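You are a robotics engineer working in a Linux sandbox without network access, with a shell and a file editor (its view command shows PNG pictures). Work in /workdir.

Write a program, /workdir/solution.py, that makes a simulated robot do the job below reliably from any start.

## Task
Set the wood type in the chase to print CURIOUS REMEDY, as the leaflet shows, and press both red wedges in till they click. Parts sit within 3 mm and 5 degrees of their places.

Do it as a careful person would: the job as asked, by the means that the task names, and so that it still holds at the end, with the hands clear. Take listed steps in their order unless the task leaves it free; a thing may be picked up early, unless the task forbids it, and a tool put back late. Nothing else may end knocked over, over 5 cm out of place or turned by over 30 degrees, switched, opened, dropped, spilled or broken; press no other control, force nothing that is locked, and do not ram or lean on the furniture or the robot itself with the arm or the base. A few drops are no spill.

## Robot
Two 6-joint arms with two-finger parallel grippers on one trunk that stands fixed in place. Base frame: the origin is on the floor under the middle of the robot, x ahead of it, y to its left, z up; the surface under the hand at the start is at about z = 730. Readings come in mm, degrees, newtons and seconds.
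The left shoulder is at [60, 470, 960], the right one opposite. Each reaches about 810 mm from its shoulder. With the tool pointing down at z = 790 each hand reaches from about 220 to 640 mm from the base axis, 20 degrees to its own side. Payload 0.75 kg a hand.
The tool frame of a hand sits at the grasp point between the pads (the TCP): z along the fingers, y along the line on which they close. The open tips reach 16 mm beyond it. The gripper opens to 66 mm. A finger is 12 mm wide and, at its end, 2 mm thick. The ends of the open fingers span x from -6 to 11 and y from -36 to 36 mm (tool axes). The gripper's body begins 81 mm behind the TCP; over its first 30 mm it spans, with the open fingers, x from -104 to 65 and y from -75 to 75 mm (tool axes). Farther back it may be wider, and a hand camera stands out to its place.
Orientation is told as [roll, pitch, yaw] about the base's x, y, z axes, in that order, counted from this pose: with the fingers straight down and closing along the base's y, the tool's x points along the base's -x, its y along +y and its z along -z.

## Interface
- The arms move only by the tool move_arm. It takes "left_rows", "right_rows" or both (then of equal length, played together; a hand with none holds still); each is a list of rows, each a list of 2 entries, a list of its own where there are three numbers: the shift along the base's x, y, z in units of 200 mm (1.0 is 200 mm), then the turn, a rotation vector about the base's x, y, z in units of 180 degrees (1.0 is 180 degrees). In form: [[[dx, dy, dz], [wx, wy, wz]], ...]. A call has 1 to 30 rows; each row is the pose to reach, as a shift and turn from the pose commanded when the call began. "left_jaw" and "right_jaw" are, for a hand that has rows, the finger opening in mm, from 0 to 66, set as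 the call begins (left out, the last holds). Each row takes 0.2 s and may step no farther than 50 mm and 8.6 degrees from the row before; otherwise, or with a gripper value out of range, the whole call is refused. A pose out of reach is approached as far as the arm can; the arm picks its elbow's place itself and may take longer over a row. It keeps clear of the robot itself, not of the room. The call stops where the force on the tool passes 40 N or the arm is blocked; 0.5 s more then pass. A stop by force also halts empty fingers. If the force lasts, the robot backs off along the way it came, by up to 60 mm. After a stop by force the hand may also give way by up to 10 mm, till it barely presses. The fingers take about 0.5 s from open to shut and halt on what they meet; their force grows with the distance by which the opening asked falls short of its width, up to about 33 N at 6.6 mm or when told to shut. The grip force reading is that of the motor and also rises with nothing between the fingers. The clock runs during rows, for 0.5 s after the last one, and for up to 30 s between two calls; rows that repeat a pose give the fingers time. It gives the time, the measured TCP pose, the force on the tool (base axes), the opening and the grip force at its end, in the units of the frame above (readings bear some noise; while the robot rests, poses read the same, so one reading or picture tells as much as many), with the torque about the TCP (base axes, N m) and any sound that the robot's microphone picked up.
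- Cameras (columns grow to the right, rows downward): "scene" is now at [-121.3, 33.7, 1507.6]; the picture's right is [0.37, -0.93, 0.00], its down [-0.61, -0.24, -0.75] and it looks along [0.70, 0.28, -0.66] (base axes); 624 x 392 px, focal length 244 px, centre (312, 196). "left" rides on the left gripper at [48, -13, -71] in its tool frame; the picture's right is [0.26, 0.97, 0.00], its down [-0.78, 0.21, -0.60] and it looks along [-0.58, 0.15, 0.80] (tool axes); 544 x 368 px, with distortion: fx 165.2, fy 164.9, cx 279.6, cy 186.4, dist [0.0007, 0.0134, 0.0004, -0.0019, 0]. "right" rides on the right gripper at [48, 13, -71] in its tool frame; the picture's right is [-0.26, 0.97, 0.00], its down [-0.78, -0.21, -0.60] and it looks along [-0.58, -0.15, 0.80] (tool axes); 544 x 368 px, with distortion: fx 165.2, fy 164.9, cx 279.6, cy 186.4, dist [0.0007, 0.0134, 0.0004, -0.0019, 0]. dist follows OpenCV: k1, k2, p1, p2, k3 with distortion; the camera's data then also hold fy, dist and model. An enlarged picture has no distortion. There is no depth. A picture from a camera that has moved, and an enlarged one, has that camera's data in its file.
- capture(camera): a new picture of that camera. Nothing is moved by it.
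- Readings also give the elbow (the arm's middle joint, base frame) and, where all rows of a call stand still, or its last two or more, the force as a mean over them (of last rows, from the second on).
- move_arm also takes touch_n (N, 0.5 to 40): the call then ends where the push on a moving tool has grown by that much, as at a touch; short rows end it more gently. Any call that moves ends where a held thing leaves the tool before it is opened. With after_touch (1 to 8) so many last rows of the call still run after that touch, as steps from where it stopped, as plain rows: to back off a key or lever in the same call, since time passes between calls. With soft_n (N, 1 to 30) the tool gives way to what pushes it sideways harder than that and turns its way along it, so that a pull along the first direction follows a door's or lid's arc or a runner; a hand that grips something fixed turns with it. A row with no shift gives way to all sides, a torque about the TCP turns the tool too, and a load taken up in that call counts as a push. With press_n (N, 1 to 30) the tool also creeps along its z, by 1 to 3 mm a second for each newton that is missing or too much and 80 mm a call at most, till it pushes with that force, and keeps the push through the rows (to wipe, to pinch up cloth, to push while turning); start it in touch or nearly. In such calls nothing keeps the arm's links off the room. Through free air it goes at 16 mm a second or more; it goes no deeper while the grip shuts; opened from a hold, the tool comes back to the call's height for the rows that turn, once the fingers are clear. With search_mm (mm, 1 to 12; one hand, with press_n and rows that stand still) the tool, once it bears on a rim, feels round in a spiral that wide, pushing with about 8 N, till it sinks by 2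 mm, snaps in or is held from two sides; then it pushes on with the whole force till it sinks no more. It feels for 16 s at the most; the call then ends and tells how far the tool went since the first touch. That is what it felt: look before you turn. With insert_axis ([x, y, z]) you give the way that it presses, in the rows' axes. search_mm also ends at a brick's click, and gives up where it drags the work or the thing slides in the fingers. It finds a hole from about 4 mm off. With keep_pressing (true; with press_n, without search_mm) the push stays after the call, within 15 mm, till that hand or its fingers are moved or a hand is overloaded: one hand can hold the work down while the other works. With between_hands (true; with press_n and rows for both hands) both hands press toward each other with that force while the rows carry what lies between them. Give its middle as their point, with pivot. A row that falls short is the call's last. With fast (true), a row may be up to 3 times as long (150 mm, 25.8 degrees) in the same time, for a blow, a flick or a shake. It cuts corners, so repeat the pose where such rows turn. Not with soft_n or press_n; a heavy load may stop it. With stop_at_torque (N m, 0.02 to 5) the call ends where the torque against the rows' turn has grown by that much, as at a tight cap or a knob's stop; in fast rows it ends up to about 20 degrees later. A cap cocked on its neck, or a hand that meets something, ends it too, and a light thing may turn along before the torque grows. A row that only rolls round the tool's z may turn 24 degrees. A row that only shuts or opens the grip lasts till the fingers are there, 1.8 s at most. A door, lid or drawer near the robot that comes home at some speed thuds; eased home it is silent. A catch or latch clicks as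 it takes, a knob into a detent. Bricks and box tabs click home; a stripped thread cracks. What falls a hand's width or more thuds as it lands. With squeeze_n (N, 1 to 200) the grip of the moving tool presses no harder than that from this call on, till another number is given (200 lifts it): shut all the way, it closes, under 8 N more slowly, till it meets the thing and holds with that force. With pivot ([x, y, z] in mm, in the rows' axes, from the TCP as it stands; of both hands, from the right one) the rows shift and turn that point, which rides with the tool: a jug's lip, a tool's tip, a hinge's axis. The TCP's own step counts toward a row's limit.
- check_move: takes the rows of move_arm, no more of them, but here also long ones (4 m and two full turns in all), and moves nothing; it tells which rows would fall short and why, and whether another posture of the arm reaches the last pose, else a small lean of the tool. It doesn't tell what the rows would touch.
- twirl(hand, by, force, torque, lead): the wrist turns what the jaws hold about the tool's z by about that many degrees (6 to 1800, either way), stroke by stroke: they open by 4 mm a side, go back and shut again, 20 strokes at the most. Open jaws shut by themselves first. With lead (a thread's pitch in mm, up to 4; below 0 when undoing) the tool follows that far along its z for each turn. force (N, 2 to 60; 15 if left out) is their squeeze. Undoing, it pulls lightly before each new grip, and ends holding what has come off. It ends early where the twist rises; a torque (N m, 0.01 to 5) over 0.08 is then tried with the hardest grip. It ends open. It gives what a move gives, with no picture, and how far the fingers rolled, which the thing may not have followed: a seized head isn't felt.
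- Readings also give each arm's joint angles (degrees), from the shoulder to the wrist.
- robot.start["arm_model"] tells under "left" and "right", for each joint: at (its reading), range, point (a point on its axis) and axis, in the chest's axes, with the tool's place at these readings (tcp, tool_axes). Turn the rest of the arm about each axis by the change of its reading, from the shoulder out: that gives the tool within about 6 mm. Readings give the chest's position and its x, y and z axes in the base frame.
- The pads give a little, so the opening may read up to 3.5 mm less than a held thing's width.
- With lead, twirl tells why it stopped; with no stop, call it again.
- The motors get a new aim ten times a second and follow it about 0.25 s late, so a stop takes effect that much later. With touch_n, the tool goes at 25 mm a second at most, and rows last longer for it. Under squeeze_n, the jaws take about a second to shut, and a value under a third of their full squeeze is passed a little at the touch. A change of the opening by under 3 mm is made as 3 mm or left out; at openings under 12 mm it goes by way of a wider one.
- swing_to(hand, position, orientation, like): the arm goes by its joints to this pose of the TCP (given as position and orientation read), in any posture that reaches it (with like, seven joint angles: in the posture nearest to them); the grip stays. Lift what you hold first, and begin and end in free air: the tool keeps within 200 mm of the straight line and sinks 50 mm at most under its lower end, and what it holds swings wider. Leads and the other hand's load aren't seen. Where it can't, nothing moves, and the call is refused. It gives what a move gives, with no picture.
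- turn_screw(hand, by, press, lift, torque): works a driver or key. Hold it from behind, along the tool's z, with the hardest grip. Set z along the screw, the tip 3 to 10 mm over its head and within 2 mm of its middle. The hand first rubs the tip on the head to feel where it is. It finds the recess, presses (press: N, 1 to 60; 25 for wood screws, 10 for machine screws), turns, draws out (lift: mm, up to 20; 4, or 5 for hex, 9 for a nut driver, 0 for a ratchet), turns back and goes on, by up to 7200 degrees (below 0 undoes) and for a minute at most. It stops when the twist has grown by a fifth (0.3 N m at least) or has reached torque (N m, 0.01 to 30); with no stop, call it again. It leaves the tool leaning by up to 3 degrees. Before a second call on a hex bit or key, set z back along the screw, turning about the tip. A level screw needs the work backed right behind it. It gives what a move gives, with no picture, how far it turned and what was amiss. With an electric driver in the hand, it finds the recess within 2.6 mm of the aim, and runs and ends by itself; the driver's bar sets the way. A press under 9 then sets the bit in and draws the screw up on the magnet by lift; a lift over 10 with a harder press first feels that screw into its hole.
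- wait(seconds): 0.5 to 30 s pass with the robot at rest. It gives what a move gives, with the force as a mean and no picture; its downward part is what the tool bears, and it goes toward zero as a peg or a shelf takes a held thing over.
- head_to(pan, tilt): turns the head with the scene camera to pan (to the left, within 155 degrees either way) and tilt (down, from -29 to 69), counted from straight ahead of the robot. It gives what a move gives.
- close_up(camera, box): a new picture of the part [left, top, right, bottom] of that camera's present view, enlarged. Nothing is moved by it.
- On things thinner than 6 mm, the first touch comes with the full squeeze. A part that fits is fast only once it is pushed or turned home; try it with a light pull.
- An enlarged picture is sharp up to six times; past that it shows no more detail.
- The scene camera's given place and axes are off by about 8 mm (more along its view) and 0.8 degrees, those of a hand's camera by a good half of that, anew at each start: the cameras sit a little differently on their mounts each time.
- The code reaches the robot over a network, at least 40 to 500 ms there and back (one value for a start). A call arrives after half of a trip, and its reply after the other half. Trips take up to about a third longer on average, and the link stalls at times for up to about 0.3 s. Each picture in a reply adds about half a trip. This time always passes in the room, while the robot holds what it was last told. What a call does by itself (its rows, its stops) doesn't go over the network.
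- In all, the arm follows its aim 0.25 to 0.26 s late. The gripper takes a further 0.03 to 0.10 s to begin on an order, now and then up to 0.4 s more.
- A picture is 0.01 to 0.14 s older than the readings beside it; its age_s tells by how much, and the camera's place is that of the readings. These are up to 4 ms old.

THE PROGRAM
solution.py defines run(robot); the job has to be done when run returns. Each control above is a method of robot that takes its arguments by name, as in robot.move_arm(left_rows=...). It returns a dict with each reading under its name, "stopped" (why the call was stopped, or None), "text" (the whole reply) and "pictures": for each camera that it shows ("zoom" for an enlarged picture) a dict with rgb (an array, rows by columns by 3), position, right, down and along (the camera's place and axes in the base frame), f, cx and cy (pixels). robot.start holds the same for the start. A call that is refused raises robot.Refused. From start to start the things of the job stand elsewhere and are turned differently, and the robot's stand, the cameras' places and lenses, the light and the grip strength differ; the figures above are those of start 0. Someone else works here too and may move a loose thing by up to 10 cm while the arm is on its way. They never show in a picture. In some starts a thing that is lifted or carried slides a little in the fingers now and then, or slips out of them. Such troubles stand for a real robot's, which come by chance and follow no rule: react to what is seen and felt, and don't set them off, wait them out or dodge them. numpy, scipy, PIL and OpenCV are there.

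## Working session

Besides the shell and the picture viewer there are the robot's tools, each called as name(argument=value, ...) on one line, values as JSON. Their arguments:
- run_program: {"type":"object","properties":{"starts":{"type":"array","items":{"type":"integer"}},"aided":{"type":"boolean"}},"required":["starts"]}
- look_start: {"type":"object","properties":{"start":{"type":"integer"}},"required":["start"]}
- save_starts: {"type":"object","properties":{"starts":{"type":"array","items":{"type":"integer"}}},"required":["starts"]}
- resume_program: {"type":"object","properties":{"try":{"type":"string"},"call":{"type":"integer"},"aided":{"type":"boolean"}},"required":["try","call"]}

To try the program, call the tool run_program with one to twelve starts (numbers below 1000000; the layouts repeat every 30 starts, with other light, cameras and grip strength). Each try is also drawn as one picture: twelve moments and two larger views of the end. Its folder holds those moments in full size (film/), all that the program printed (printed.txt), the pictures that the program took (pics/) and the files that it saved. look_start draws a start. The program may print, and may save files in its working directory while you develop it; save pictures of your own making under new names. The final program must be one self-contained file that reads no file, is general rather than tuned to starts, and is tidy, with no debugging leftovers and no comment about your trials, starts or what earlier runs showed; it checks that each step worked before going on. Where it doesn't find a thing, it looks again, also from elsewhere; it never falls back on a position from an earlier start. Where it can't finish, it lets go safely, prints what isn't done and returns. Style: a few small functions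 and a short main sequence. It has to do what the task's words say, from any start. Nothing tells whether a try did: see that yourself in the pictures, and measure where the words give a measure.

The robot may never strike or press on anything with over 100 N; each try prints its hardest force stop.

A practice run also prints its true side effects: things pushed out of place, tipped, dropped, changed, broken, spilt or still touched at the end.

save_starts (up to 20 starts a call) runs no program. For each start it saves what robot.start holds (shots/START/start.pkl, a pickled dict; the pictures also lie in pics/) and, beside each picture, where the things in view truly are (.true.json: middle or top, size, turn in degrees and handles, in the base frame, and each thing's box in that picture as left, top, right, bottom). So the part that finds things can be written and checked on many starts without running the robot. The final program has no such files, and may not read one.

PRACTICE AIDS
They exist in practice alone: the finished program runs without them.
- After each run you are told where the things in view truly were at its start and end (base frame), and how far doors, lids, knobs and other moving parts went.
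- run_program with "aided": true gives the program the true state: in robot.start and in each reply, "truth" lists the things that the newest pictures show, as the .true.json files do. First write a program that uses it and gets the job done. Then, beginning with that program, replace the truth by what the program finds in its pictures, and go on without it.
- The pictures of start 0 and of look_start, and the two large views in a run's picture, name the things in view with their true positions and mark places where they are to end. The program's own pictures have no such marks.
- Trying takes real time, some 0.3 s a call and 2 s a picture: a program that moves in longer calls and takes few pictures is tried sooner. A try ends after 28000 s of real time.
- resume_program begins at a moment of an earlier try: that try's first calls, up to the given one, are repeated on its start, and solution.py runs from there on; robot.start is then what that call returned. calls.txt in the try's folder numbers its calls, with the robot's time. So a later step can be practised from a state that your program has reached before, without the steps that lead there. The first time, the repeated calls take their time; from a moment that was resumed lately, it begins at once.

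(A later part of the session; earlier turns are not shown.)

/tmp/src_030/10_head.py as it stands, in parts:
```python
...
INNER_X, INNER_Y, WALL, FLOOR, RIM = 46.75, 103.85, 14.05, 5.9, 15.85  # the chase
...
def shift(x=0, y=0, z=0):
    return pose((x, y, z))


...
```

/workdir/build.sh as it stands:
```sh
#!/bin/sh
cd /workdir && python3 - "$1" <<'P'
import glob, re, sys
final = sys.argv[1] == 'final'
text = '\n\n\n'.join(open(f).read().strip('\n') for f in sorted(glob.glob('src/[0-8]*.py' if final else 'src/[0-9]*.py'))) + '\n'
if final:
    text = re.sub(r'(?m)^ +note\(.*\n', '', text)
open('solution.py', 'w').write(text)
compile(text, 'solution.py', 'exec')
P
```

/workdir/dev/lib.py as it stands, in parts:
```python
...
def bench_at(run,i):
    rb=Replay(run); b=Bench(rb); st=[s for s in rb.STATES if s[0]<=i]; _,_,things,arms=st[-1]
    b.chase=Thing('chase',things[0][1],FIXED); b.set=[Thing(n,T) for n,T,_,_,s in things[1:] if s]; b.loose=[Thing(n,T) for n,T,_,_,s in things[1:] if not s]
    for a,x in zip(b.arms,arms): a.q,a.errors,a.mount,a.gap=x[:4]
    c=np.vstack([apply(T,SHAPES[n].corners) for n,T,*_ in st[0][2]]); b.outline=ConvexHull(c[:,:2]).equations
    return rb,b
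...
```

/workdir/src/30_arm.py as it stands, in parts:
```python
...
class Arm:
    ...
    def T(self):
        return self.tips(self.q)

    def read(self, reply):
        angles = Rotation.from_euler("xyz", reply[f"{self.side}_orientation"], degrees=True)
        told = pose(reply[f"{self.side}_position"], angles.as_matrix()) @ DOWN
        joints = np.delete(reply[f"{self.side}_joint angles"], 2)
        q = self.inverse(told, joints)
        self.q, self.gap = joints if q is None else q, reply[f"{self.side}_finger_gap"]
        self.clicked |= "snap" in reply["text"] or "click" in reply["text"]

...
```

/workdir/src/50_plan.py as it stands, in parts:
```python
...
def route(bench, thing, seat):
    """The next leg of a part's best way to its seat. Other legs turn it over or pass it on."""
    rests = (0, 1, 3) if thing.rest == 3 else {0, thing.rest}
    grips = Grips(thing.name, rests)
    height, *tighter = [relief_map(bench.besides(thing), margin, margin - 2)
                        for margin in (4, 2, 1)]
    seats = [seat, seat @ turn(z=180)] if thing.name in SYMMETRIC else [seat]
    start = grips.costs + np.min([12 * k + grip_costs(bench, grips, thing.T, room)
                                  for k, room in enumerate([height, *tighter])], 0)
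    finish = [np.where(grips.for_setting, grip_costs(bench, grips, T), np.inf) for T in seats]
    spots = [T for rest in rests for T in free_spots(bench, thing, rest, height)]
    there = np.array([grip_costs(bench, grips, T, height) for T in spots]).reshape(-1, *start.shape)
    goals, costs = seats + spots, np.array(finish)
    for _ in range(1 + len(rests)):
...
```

run_program(starts=[44,45,46,47,48,49,50], aided=true)

```text
start 44: the program ran to its end; ended at 319 s after 138 calls; force stops 0; side effects: none; picture: runs/033_start44/film.png
truly, at the start (base frame, mm): spacing bar middle [625.0, 195.0, 747.0], turned -89.0 degrees; star type block middle [606.0, 365.0, 753.0], turned 85.0 degrees; letter c block middle [528.0, 15.0, 753.0], turned -88.0 degrees; letter u block middle [450.0, 15.0, 753.0], turned -92.0 degrees; letter r block middle [528.0, -51.0, 753.0], turned -83.0 degrees; letter i block middle [606.0, 431.0, 753.0], turned -94.0 degrees; letter o block middle [528.0, 497.0, 753.0], turned -97.0 degrees; letter u block middle [450.0, 365.0, 753.0], turned -92.0 degrees; letter s block middle [450.0, -51.0, 753.0], turned 97.0 degrees; letter r block middle [528.0, 431.0, 753.0], turned -84.0 degrees; letter e block middle [450.0, 431.0, 753.0], turned 85.0 degrees; letter m block middle [606.0, 15.0, 753.0], turned -91.0 degrees; letter e block middle [528.0, -117.0, 753.0], turned -83.0 degrees; letter d block middle [450.0, 497.0, 753.0], turned 96.0 degrees; letter y block middle [450.0, -117.0, 753.0], turned -88.0 degrees; cog type block middle [528.0, 365.0, 753.0], turned -88.0 degrees
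truly, at the end (base frame, mm): spacing bar middle [494.0, 191.0, 753.0], turned -90.0 degrees; star type block middle [606.0, 365.0, 753.0], turned 85.0 degrees; letter c block middle [528.0, 15.0, 753.0], turned -88.0 degrees; letter u block middle [450.0, 15.0, 753.0], turned -92.0 degrees; letter r block middle [528.0, -51.0, 753.0], turned -83.0 degrees; letter i block middle [606.0, 431.0, 753.0], turned -94.0 degrees; letter o block middle [528.0, 497.0, 753.0], turned -97.0 degrees; letter u block middle [450.0, 365.0, 753.0], turned -92.0 degrees; letter s block middle [450.0, -51.0, 753.0], turned 97.0 degrees; letter r block middle [528.0, 431.0, 753.0], turned -84.0 degrees; letter e block middle [450.0, 431.0, 753.0], turned 85.0 degrees; letter m block middle [606.0, 15.0, 753.0], turned -91.0 degrees; letter e block middle [528.0, -117.0, 753.0], turned -83.0 degrees; letter d block middle [450.0, 497.0, 753.0], turned 96.0 degrees; letter y block middle [450.0, -117.0, 753.0], turned -88.0 degrees; cog type block middle [528.0, 365.0, 753.0], turned -88.0 degrees
Both rows are set and both wedges have clicked.

start 45: the program ran to its end; ended at 107 s after 56 calls; force stops 0; side effects: none; picture: runs/033_start45/film.png
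truly, at the start (base frame, mm): spacing bar middle [625.0, 195.0, 747.0], turned -89.0 degrees; star type block middle [606.0, 365.0, 753.0], turned 85.0 degrees; letter c block middle [528.0, 15.0, 753.0], turned -88.0 degrees; letter u block middle [450.0, 15.0, 753.0], turned -92.0 degrees; letter r block middle [528.0, -51.0, 753.0], turned -83.0 degrees; letter i block middle [606.0, 431.0, 753.0], turned -94.0 degrees; letter o block middle [528.0, 497.0, 753.0], turned -97.0 degrees; letter u block middle [450.0, 365.0, 753.0], turned -92.0 degrees; letter s block middle [450.0, -51.0, 753.0], turned 97.0 degrees; letter r block middle [528.0, 431.0, 753.0], turned -84.0 degrees; letter e block middle [450.0, 431.0, 753.0], turned 85.0 degrees; letter m block middle [606.0, 15.0, 753.0], turned -91.0 degrees; letter e block middle [528.0, -117.0, 753.0], turned -83.0 degrees; letter d block middle [450.0, 497.0, 753.0], turned 96.0 degrees; letter y block middle [450.0, -117.0, 753.0], turned -88.0 degrees; cog type block middle [528.0, 365.0, 753.0], turned -88.0 degrees
truly, at the end (base frame, mm): spacing bar middle [573.0, 190.0, 750.0], turned -90.0 degrees; star type block middle [606.0, 365.0, 753.0], turned 85.0 degrees; letter c block middle [528.0, 15.0, 753.0], turned -88.0 degrees; letter u block middle [450.0, 15.0, 753.0], turned -92.0 degrees; letter r block middle [528.0, -51.0, 753.0], turned -83.0 degrees; letter i block middle [606.0, 431.0, 753.0], turned -94.0 degrees; letter o block middle [528.0, 497.0, 753.0], turned -97.0 degrees; letter u block middle [450.0, 365.0, 753.0], turned -92.0 degrees; letter s block middle [450.0, -51.0, 753.0], turned 97.0 degrees; letter r block middle [528.0, 431.0, 753.0], turned -84.0 degrees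; letter e block middle [450.0, 431.0, 753.0], turned 85.0 degrees; letter m block middle [606.0, 15.0, 753.0], turned -91.0 degrees; letter e block middle [528.0, -117.0, 753.0], turned -83.0 degrees; letter d block middle [450.0, 497.0, 753.0], turned 96.0 degrees; letter y block middle [450.0, -117.0, 753.0], turned -88.0 degrees; cog type block middle [528.0, 365.0, 753.0], turned -88.0 degrees
Not finished: the bar cannot be gripped where it lies. Not set: cog, wedge, D, star, U, E, R, U, O, C, wedge, S, R, I, M, Y, E, bar.

start 46: the program ran to its end; ended at 180 s after 77 calls; force stops 0; side effects: none; picture: runs/033_start46/film.png
truly, at the start (base frame, mm): spacing bar middle [625.0, 195.0, 747.0], turned -89.0 degrees; star type block middle [606.0, 365.0, 753.0], turned 85.0 degrees; letter c block middle [528.0, 15.0, 753.0], turned -88.0 degrees; letter u block middle [450.0, 15.0, 753.0], turned -92.0 degrees; letter r block middle [528.0, -51.0, 753.0], turned -83.0 degrees; letter i block middle [606.0, 431.0, 753.0], turned -94.0 degrees; letter o block middle [528.0, 497.0, 753.0], turned -97.0 degrees; letter u block middle [450.0, 365.0, 753.0], turned -92.0 degrees; letter s block middle [450.0, -51.0, 753.0], turned 97.0 degrees; letter r block middle [528.0, 431.0, 753.0], turned -84.0 degrees; letter e block middle [450.0, 431.0, 753.0], turned 85.0 degrees; letter m block middle [606.0, 15.0, 753.0], turned -91.0 degrees; letter e block middle [528.0, -117.0, 753.0], turned -83.0 degrees; letter d block middle [450.0, 497.0, 753.0], turned 96.0 degrees; letter y block middle [450.0, -117.0, 753.0], turned -88.0 degrees; cog type block middle [528.0, 365.0, 753.0], turned -88.0 degrees
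truly, at the end (base frame, mm): spacing bar middle [494.0, 191.0, 753.0], turned -90.0 degrees; star type block middle [606.0, 365.0, 753.0], turned 85.0 degrees; letter c block middle [528.0, 15.0, 753.0], turned -88.0 degrees; letter u block middle [450.0, 15.0, 753.0], turned -92.0 degrees; letter r block middle [528.0, -51.0, 753.0], turned -83.0 degrees; letter i block middle [606.0, 431.0, 753.0], turned -94.0 degrees; letter o block middle [527.0, 497.0, 753.0], turned -97.0 degrees; letter u block middle [449.0, 365.0, 753.0], turned -92.0 degrees; letter s block middle [450.0, -51.0, 753.0], turned 97.0 degrees; letter r block middle [527.0, 431.0, 753.0], turned -84.0 degrees; letter e block middle [449.0, 431.0, 753.0], turned 85.0 degrees; letter m block middle [606.0, 15.0, 753.0], turned -91.0 degrees; letter e block middle [528.0, -117.0, 753.0], turned -83.0 degrees; letter d block middle [449.0, 497.0, 753.0], turned 96.0 degrees; letter y block middle [450.0, -117.0, 753.0], turned -88.0 degrees; cog type block middle [527.0, 365.0, 753.0], turned -88.0 degrees
Both rows are set and both wedges have clicked.

start 47: the program ran to its end; ended at 179 s after 68 calls; force stops 0; side effects: none; picture: runs/033_start47/film.png
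truly, at the start (base frame, mm): spacing bar middle [625.0, 195.0, 747.0], turned -89.0 degrees; star type block middle [606.0, 365.0, 753.0], turned 85.0 degrees; letter c block middle [528.0, 15.0, 753.0], turned -88.0 degrees; letter u block middle [450.0, 15.0, 753.0], turned -92.0 degrees; letter r block middle [528.0, -51.0, 753.0], turned -83.0 degrees; letter i block middle [606.0, 431.0, 753.0], turned -94.0 degrees; letter o block middle [528.0, 497.0, 753.0], turned -97.0 degrees; letter u block middle [450.0, 365.0, 753.0], turned -92.0 degrees; letter s block middle [450.0, -51.0, 753.0], turned 97.0 degrees; letter r block middle [528.0, 431.0, 753.0], turned -84.0 degrees; letter e block middle [450.0, 431.0, 753.0], turned 85.0 degrees; letter m block middle [606.0, 15.0, 753.0], turned -91.0 degrees; letter e block middle [528.0, -117.0, 753.0], turned -83.0 degrees; letter d block middle [450.0, 497.0, 753.0], turned 96.0 degrees; letter y block middle [450.0, -117.0, 753.0], turned -88.0 degrees; cog type block middle [528.0, 365.0, 753.0], turned -88.0 degrees
truly, at the end (base frame, mm): spacing bar middle [495.0, 191.0, 753.0], turned -90.0 degrees; star type block middle [606.0, 365.0, 753.0], turned 85.0 degrees; letter c block middle [528.0, 15.0, 753.0], turned -88.0 degrees; letter u block middle [450.0, 15.0, 753.0], turned -92.0 degrees; letter r block middle [528.0, -51.0, 753.0], turned -83.0 degrees; letter i block middle [606.0, 431.0, 753.0], turned -94.0 degrees; letter o block middle [528.0, 497.0, 753.0], turned -97.0 degrees; letter u block middle [450.0, 365.0, 753.0], turned -92.0 degrees; letter s block middle [450.0, -51.0, 753.0], turned 97.0 degrees; letter r block middle [528.0, 431.0, 753.0], turned -84.0 degrees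; letter e block middle [450.0, 431.0, 753.0], turned 85.0 degrees; letter m block middle [606.0, 15.0, 753.0], turned -91.0 degrees; letter e block middle [528.0, -117.0, 753.0], turned -83.0 degrees; letter d block middle [450.0, 497.0, 753.0], turned 96.0 degrees; letter y block middle [450.0, -117.0, 753.0], turned -88.0 degrees; cog type block middle [528.0, 365.0, 753.0], turned -88.0 degrees
Both rows are set and both wedges have clicked.

start 48: the program ran to its end; ended at 214 s after 89 calls; force stops 0; side effects: none; picture: runs/033_start48/film.png
truly, at the start (base frame, mm): spacing bar middle [625.0, 195.0, 747.0], turned -89.0 degrees; star type block middle [606.0, 365.0, 753.0], turned 85.0 degrees; letter c block middle [528.0, 15.0, 753.0], turned -88.0 degrees; letter u block middle [450.0, 15.0, 753.0], turned -92.0 degrees; letter r block middle [528.0, -51.0, 753.0], turned -83.0 degrees; letter i block middle [606.0, 431.0, 753.0], turned -94.0 degrees; letter o block middle [528.0, 497.0, 753.0], turned -97.0 degrees; letter u block middle [450.0, 365.0, 753.0], turned -92.0 degrees; letter s block middle [450.0, -51.0, 753.0], turned 97.0 degrees; letter r block middle [528.0, 431.0, 753.0], turned -84.0 degrees; letter e block middle [450.0, 431.0, 753.0], turned 85.0 degrees; letter m block middle [606.0, 15.0, 753.0], turned -91.0 degrees; letter e block middle [528.0, -117.0, 753.0], turned -83.0 degrees; letter d block middle [450.0, 497.0, 753.0], turned 96.0 degrees; letter y block middle [450.0, -117.0, 753.0], turned -88.0 degrees; cog type block middle [528.0, 365.0, 753.0], turned -88.0 degrees
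truly, at the end (base frame, mm): spacing bar middle [494.0, 191.0, 753.0], turned 90.0 degrees; star type block middle [606.0, 365.0, 753.0], turned 85.0 degrees; letter c block middle [528.0, 15.0, 753.0], turned -88.0 degrees; letter u block middle [450.0, 15.0, 753.0], turned -92.0 degrees; letter r block middle [528.0, -51.0, 753.0], turned -83.0 degrees; letter i block middle [606.0, 431.0, 753.0], turned -94.0 degrees; letter o block middle [528.0, 497.0, 753.0], turned -97.0 degrees; letter u block middle [450.0, 365.0, 753.0], turned -92.0 degrees; letter s block middle [450.0, -51.0, 753.0], turned 97.0 degrees; letter r block middle [528.0, 431.0, 753.0], turned -84.0 degrees; letter e block middle [450.0, 431.0, 753.0], turned 85.0 degrees; letter m block middle [606.0, 15.0, 753.0], turned -91.0 degrees; letter e block middle [528.0, -117.0, 753.0], turned -83.0 degrees; letter d block middle [450.0, 497.0, 753.0], turned 96.0 degrees; letter y block middle [450.0, -117.0, 753.0], turned -88.0 degrees; cog type block middle [528.0, 365.0, 753.0], turned -88.0 degrees
Both rows are set and both wedges have clicked.

start 49: the program ran to its end; ended at 235 s after 89 calls; force stops 0; side effects: none; picture: runs/033_start49/film.png
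truly, at the start (base frame, mm): spacing bar middle [625.0, 195.0, 747.0], turned -89.0 degrees; star type block middle [606.0, 365.0, 753.0], turned 85.0 degrees; letter c block middle [528.0, 15.0, 753.0], turned -88.0 degrees; letter u block middle [450.0, 15.0, 753.0], turned -92.0 degrees; letter r block middle [528.0, -51.0, 753.0], turned -83.0 degrees; letter i block middle [606.0, 431.0, 753.0], turned -94.0 degrees; letter o block middle [528.0, 497.0, 753.0], turned -97.0 degrees; letter u block middle [450.0, 365.0, 753.0], turned -92.0 degrees; letter s block middle [450.0, -51.0, 753.0], turned 97.0 degrees; letter r block middle [528.0, 431.0, 753.0], turned -84.0 degrees; letter e block middle [450.0, 431.0, 753.0], turned 85.0 degrees; letter m block middle [606.0, 15.0, 753.0], turned -91.0 degrees; letter e block middle [528.0, -117.0, 753.0], turned -83.0 degrees; letter d block middle [450.0, 497.0, 753.0], turned 96.0 degrees; letter y block middle [450.0, -117.0, 753.0], turned -88.0 degrees; cog type block middle [528.0, 365.0, 753.0], turned -88.0 degrees
truly, at the end (base frame, mm): spacing bar middle [495.0, 191.0, 753.0], turned -90.0 degrees; star type block middle [606.0, 365.0, 753.0], turned 85.0 degrees; letter c block middle [528.0, 15.0, 753.0], turned -88.0 degrees; letter u block middle [450.0, 15.0, 753.0], turned -92.0 degrees; letter r block middle [528.0, -51.0, 753.0], turned -83.0 degrees; letter i block middle [606.0, 431.0, 753.0], turned -94.0 degrees; letter o block middle [528.0, 497.0, 753.0], turned -97.0 degrees; letter u block middle [450.0, 365.0, 753.0], turned -92.0 degrees; letter s block middle [450.0, -51.0, 753.0], turned 97.0 degrees; letter r block middle [528.0, 431.0, 753.0], turned -84.0 degrees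; letter e block middle [450.0, 431.0, 753.0], turned 85.0 degrees; letter m block middle [606.0, 15.0, 753.0], turned -91.0 degrees; letter e block middle [528.0, -117.0, 753.0], turned -83.0 degrees; letter d block middle [450.0, 497.0, 753.0], turned 96.0 degrees; letter y block middle [450.0, -117.0, 753.0], turned -89.0 degrees; cog type block middle [528.0, 365.0, 753.0], turned -88.0 degrees
Both rows are set and both wedges have clicked.

start 50: the program ran to its end; ended at 163 s after 65 calls; force stops 0; side effects: none; picture: runs/033_start50/film.png
truly, at the start (base frame, mm): spacing bar middle [625.0, 195.0, 747.0], turned -89.0 degrees; star type block middle [606.0, 365.0, 753.0], turned 85.0 degrees; letter c block middle [528.0, 15.0, 753.0], turned -88.0 degrees; letter u block middle [450.0, 15.0, 753.0], turned -92.0 degrees; letter r block middle [528.0, -51.0, 753.0], turned -83.0 degrees; letter i block middle [606.0, 431.0, 753.0], turned -94.0 degrees; letter o block middle [528.0, 497.0, 753.0], turned -97.0 degrees; letter u block middle [450.0, 365.0, 753.0], turned -92.0 degrees; letter s block middle [450.0, -51.0, 753.0], turned 97.0 degrees; letter r block middle [528.0, 431.0, 753.0], turned -84.0 degrees; letter e block middle [450.0, 431.0, 753.0], turned 85.0 degrees; letter m block middle [606.0, 15.0, 753.0], turned -91.0 degrees; letter e block middle [528.0, -117.0, 753.0], turned -83.0 degrees; letter d block middle [450.0, 497.0, 753.0], turned 96.0 degrees; letter y block middle [450.0, -117.0, 753.0], turned -88.0 degrees; cog type block middle [528.0, 365.0, 753.0], turned -88.0 degrees
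truly, at the end (base frame, mm): spacing bar middle [494.0, 191.0, 753.0], turned -90.0 degrees; star type block middle [605.0, 365.0, 753.0], turned 85.0 degrees; letter c block middle [528.0, 15.0, 753.0], turned -88.0 degrees; letter u block middle [450.0, 15.0, 753.0], turned -92.0 degrees; letter r block middle [528.0, -51.0, 753.0], turned -83.0 degrees; letter i block middle [605.0, 431.0, 753.0], turned -94.0 degrees; letter o block middle [527.0, 497.0, 753.0], turned -97.0 degrees; letter u block middle [449.0, 365.0, 753.0], turned -92.0 degrees; letter s block middle [450.0, -51.0, 753.0], turned 97.0 degrees; letter r block middle [527.0, 431.0, 753.0], turned -84.0 degrees; letter e block middle [449.0, 431.0, 753.0], turned 85.0 degrees; letter m block middle [606.0, 15.0, 753.0], turned -91.0 degrees; letter e block middle [528.0, -117.0, 753.0], turned -83.0 degrees; letter d block middle [449.0, 497.0, 753.0], turned 96.0 degrees; letter y block middle [450.0, -117.0, 753.0], turned -88.0 degrees; cog type block middle [527.0, 365.0, 753.0], turned -88.0 degrees
Both rows are set and both wedges have clicked.
```

```bash
cd /workdir && for s in 44 45 46 47 48 49 50; do echo == $s; grep -E "MISHAP|DROP|END|truth|lifted|survey|examined| put " runs/033_start$s/notes.txt | grep -v "on purpose" | cut -c1-110 | tail -n +4 | head -32; done
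```

```text
== 44
  31 DROP 63.24
  39 truth [((570.0, 191.0, 754.0), 90)]
  39 survey [('bar', 0, [569.0, 193.0, 747.0])]
  48 truth [((570.0, 191.0, 754.0), 90)]
  48 survey [('bar', 0, [569.0, 193.0, 747.0])]
  57 truth [((570.0, 191.0, 754.0), 90)]
  57 survey [('bar', 0, [569.0, 193.0, 747.0])]
  66 truth [((570.0, 191.0, 754.0), 90)]
  66 survey [('bar', 0, [569.0, 193.0, 747.0])]
  75 truth [((570.0, 191.0, 754.0), 90)]
  75 survey [('bar', 0, [569.0, 193.0, 747.0])]
 106 examined bar 6 0.64 [558.4 191.7 754.3] [-0.2 -0.   1. ] [1.  0.  0.2]
 106 truth [((570.0, 191.0, 754.0), 90)]
 106 survey [('bar', 0, [558.0, 192.0, 754.0])]
 112 lifted 10.80 [  0.    0.1   0.7  -0.1 -25.9   0. ]
 112 MISHAP the fingers do not hold the bar
 114 put [ 0.   1.7  1.6 -0.1 -0.1 -0.1]
 122 truth [((604.0, 175.0, 747.0), 0)]
 122 survey [('bar', 0, [592.0, 177.0, 747.0])]
 127 lifted 18.80 [ 0.  -0.   0.4 -0.3  0.   0. ]
 138 truth [((494.0, 191.0, 753.0), 0)]
 138 survey [('bar', 0, [483.0, 192.0, 753.0])]
== 45
  29 DROP 64.99
  36 truth [((573.0, 190.0, 750.0), 22)]
  36 survey [('bar', 0, [568.0, 192.0, 747.0])]
  36 MISHAP the bar cannot be gripped where it lies
  41 truth [((573.0, 190.0, 750.0), 22)]
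  41 survey [('bar', 0, [568.0, 192.0, 747.0])]
  41 MISHAP the bar cannot be gripped where it lies
  46 truth [((573.0, 190.0, 750.0), 22)]
  46 survey [('bar', 0, [568.0, 192.0, 747.0])]
  46 MISHAP the bar cannot be gripped where it lies
  51 truth [((573.0, 190.0, 750.0), 22)]
  51 survey [('bar', 0, [568.0, 192.0, 747.0])]
  51 MISHAP the bar cannot be gripped where it lies
  56 truth [((573.0, 190.0, 750.0), 22)]
  56 survey [('bar', 0, [568.0, 192.0, 747.0])]
  56 MISHAP the bar cannot be gripped where it lies
  56 END the bar cannot be gripped where it lies
== 46
  33 DROP 67.75
  44 truth [((582.0, 191.0, 751.0), 90)]
  44 survey [('bar', 0, [587.0, 200.0, 745.0])]
  49 lifted 11.00 [ 0.   0.1 -0.8  0.2  0.   0. ]
  49 MISHAP the fingers do not hold the bar
  51 put [-1.5 -0.7 -2.4 -0.8  0.2 -0.1]
  61 truth [((585.0, 191.0, 747.0), 0)]
  61 survey [('bar', 0, [586.0, 200.0, 745.0])]
  66 lifted 18.80 [ 0.   0.1 -0.9  0.   0.   0. ]
  77 truth [((494.0, 191.0, 753.0), 0)]
  77 survey [('bar', 0, [496.0, 200.0, 751.0])]
== 47
  31 DROP 68.49
  39 truth [((576.0, 190.0, 751.0), 90)]
  39 survey [('bar', 0, [584.0, 198.0, 746.0])]
  43 lifted 10.90 [  0.    1.2  -0.2   0.2 -17.4  -0. ]
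  43 MISHAP the fingers do not hold the bar
  45 put [-3.8  0.4 -5.2  0.2  1.2 -0.3]
  53 truth [((596.0, 193.0, 747.0), 0)]
  53 survey [('bar', 0, [600.0, 201.0, 746.0])]
  57 lifted 18.80 [ 0.   0.2 -0.8  0.   0.   0. ]
  68 truth [((495.0, 191.0, 753.0), 0)]
  68 survey [('bar', 0, [500.0, 197.0, 752.0])]
== 48
  31 DROP 66.83
  38 truth [((574.0, 189.0, 751.0), 90)]
  38 survey [('bar', 0, [560.0, 192.0, 746.0])]
  46 truth [((574.0, 189.0, 751.0), 90)]
  46 survey [('bar', 0, [560.0, 192.0, 746.0])]
  58 examined bar 6 0.78 [556.7 189.3 751.8] [-0.1  0.   1. ] [-1.  -0.  -0.1]
  63 lifted 10.90 [ 0.  -0.3  0.9  0.2 17.4  0. ]
  63 MISHAP the fingers do not hold the bar
  66 put [ 1.9  1.8  1.9 -2.  -1.3  1.8]
  73 truth [((618.0, 198.0, 747.0), 180)]
  73 survey [('bar', 0, [599.0, 200.0, 746.0])]
  78 lifted 18.90 [ 0.   0.3 -0.6  0.  -0.  -0. ]
  89 truth [((494.0, 191.0, 753.0), 180)]
  89 survey [('bar', 0, [477.0, 192.0, 752.0])]
== 49
  31 DROP 65.52
  38 truth [((575.0, 190.0, 751.0), 90)]
  38 survey [('bar', 0, [577.0, 194.0, 746.0])]
  46 truth [((575.0, 190.0, 751.0), 90)]
  46 survey [('bar', 0, [577.0, 194.0, 746.0])]
  58 examined bar 6 0.72 [574.8 193.4 749.4] [-0.1  0.   1. ] [-1.   0.  -0.1]
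  64 lifted 10.80 [ 0.  -0.3 -0.2 -0.1 17.4 -0. ]
  64 MISHAP the fingers do not hold the bar
  66 put [-2.4 -0.6 -2.3 -1.   0.3 -0. ]
  74 truth [((588.0, 197.0, 747.0), 0)]
  74 survey [('bar', 0, [586.0, 200.0, 746.0])]
  78 lifted 18.90 [ 0.   1.2 -0.7  0.1 -0.  -0. ]
  89 truth [((495.0, 191.0, 753.0), 0)]
  89 survey [('bar', 0, [493.0, 193.0, 751.0])]
== 50
  31 DROP 66.30
  40 truth [((575.0, 193.0, 750.0), 22)]
  40 survey [('bar', 0, [594.0, 192.0, 744.0])]
  44 lifted 18.90 [  0.    0.5  -0.3   0.4 -25.9  -0. ]
  47 put [-1.8  1.2 -3.4  0.4  0.2 -0. ]
  54 lifted 18.90 [ 0.   0.3 -0.   0.  -0.  -0. ]
  65 truth [((494.0, 191.0, 753.0), 0)]
  65 survey [('bar', 0, [514.0, 191.0, 750.0])]
```

```bash
cd /workdir && sed -i 's/for margin in (4, 2, 1)\]/for margin in (4, 2, 1, -2)]/' src/50_plan.py && cat > /tmp/t.py <<'P'
exec(open('/workdir/dev/lib.py').read())
rb,b=bench_at('runs/033_start45',56)
bar=[t for t in b.loose if t.name=='bar'][0]
leg=route(b,bar,b.chase.T@shift(z=FLOOR))
print(leg and (leg.cost,leg.arm.side,leg.goal[:3,3],(bar.T@leg.grip)[:3,2],leg.opening))
P
python3 /tmp/t.py; ./build.sh; cp -r src /tmp/src_034
```

```text
(np.float64(39.763459623925556), 'left', array([580.  , 200.  , 740.59]), array([-0.09,  0.  , -1.  ]), np.int64(32))
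```

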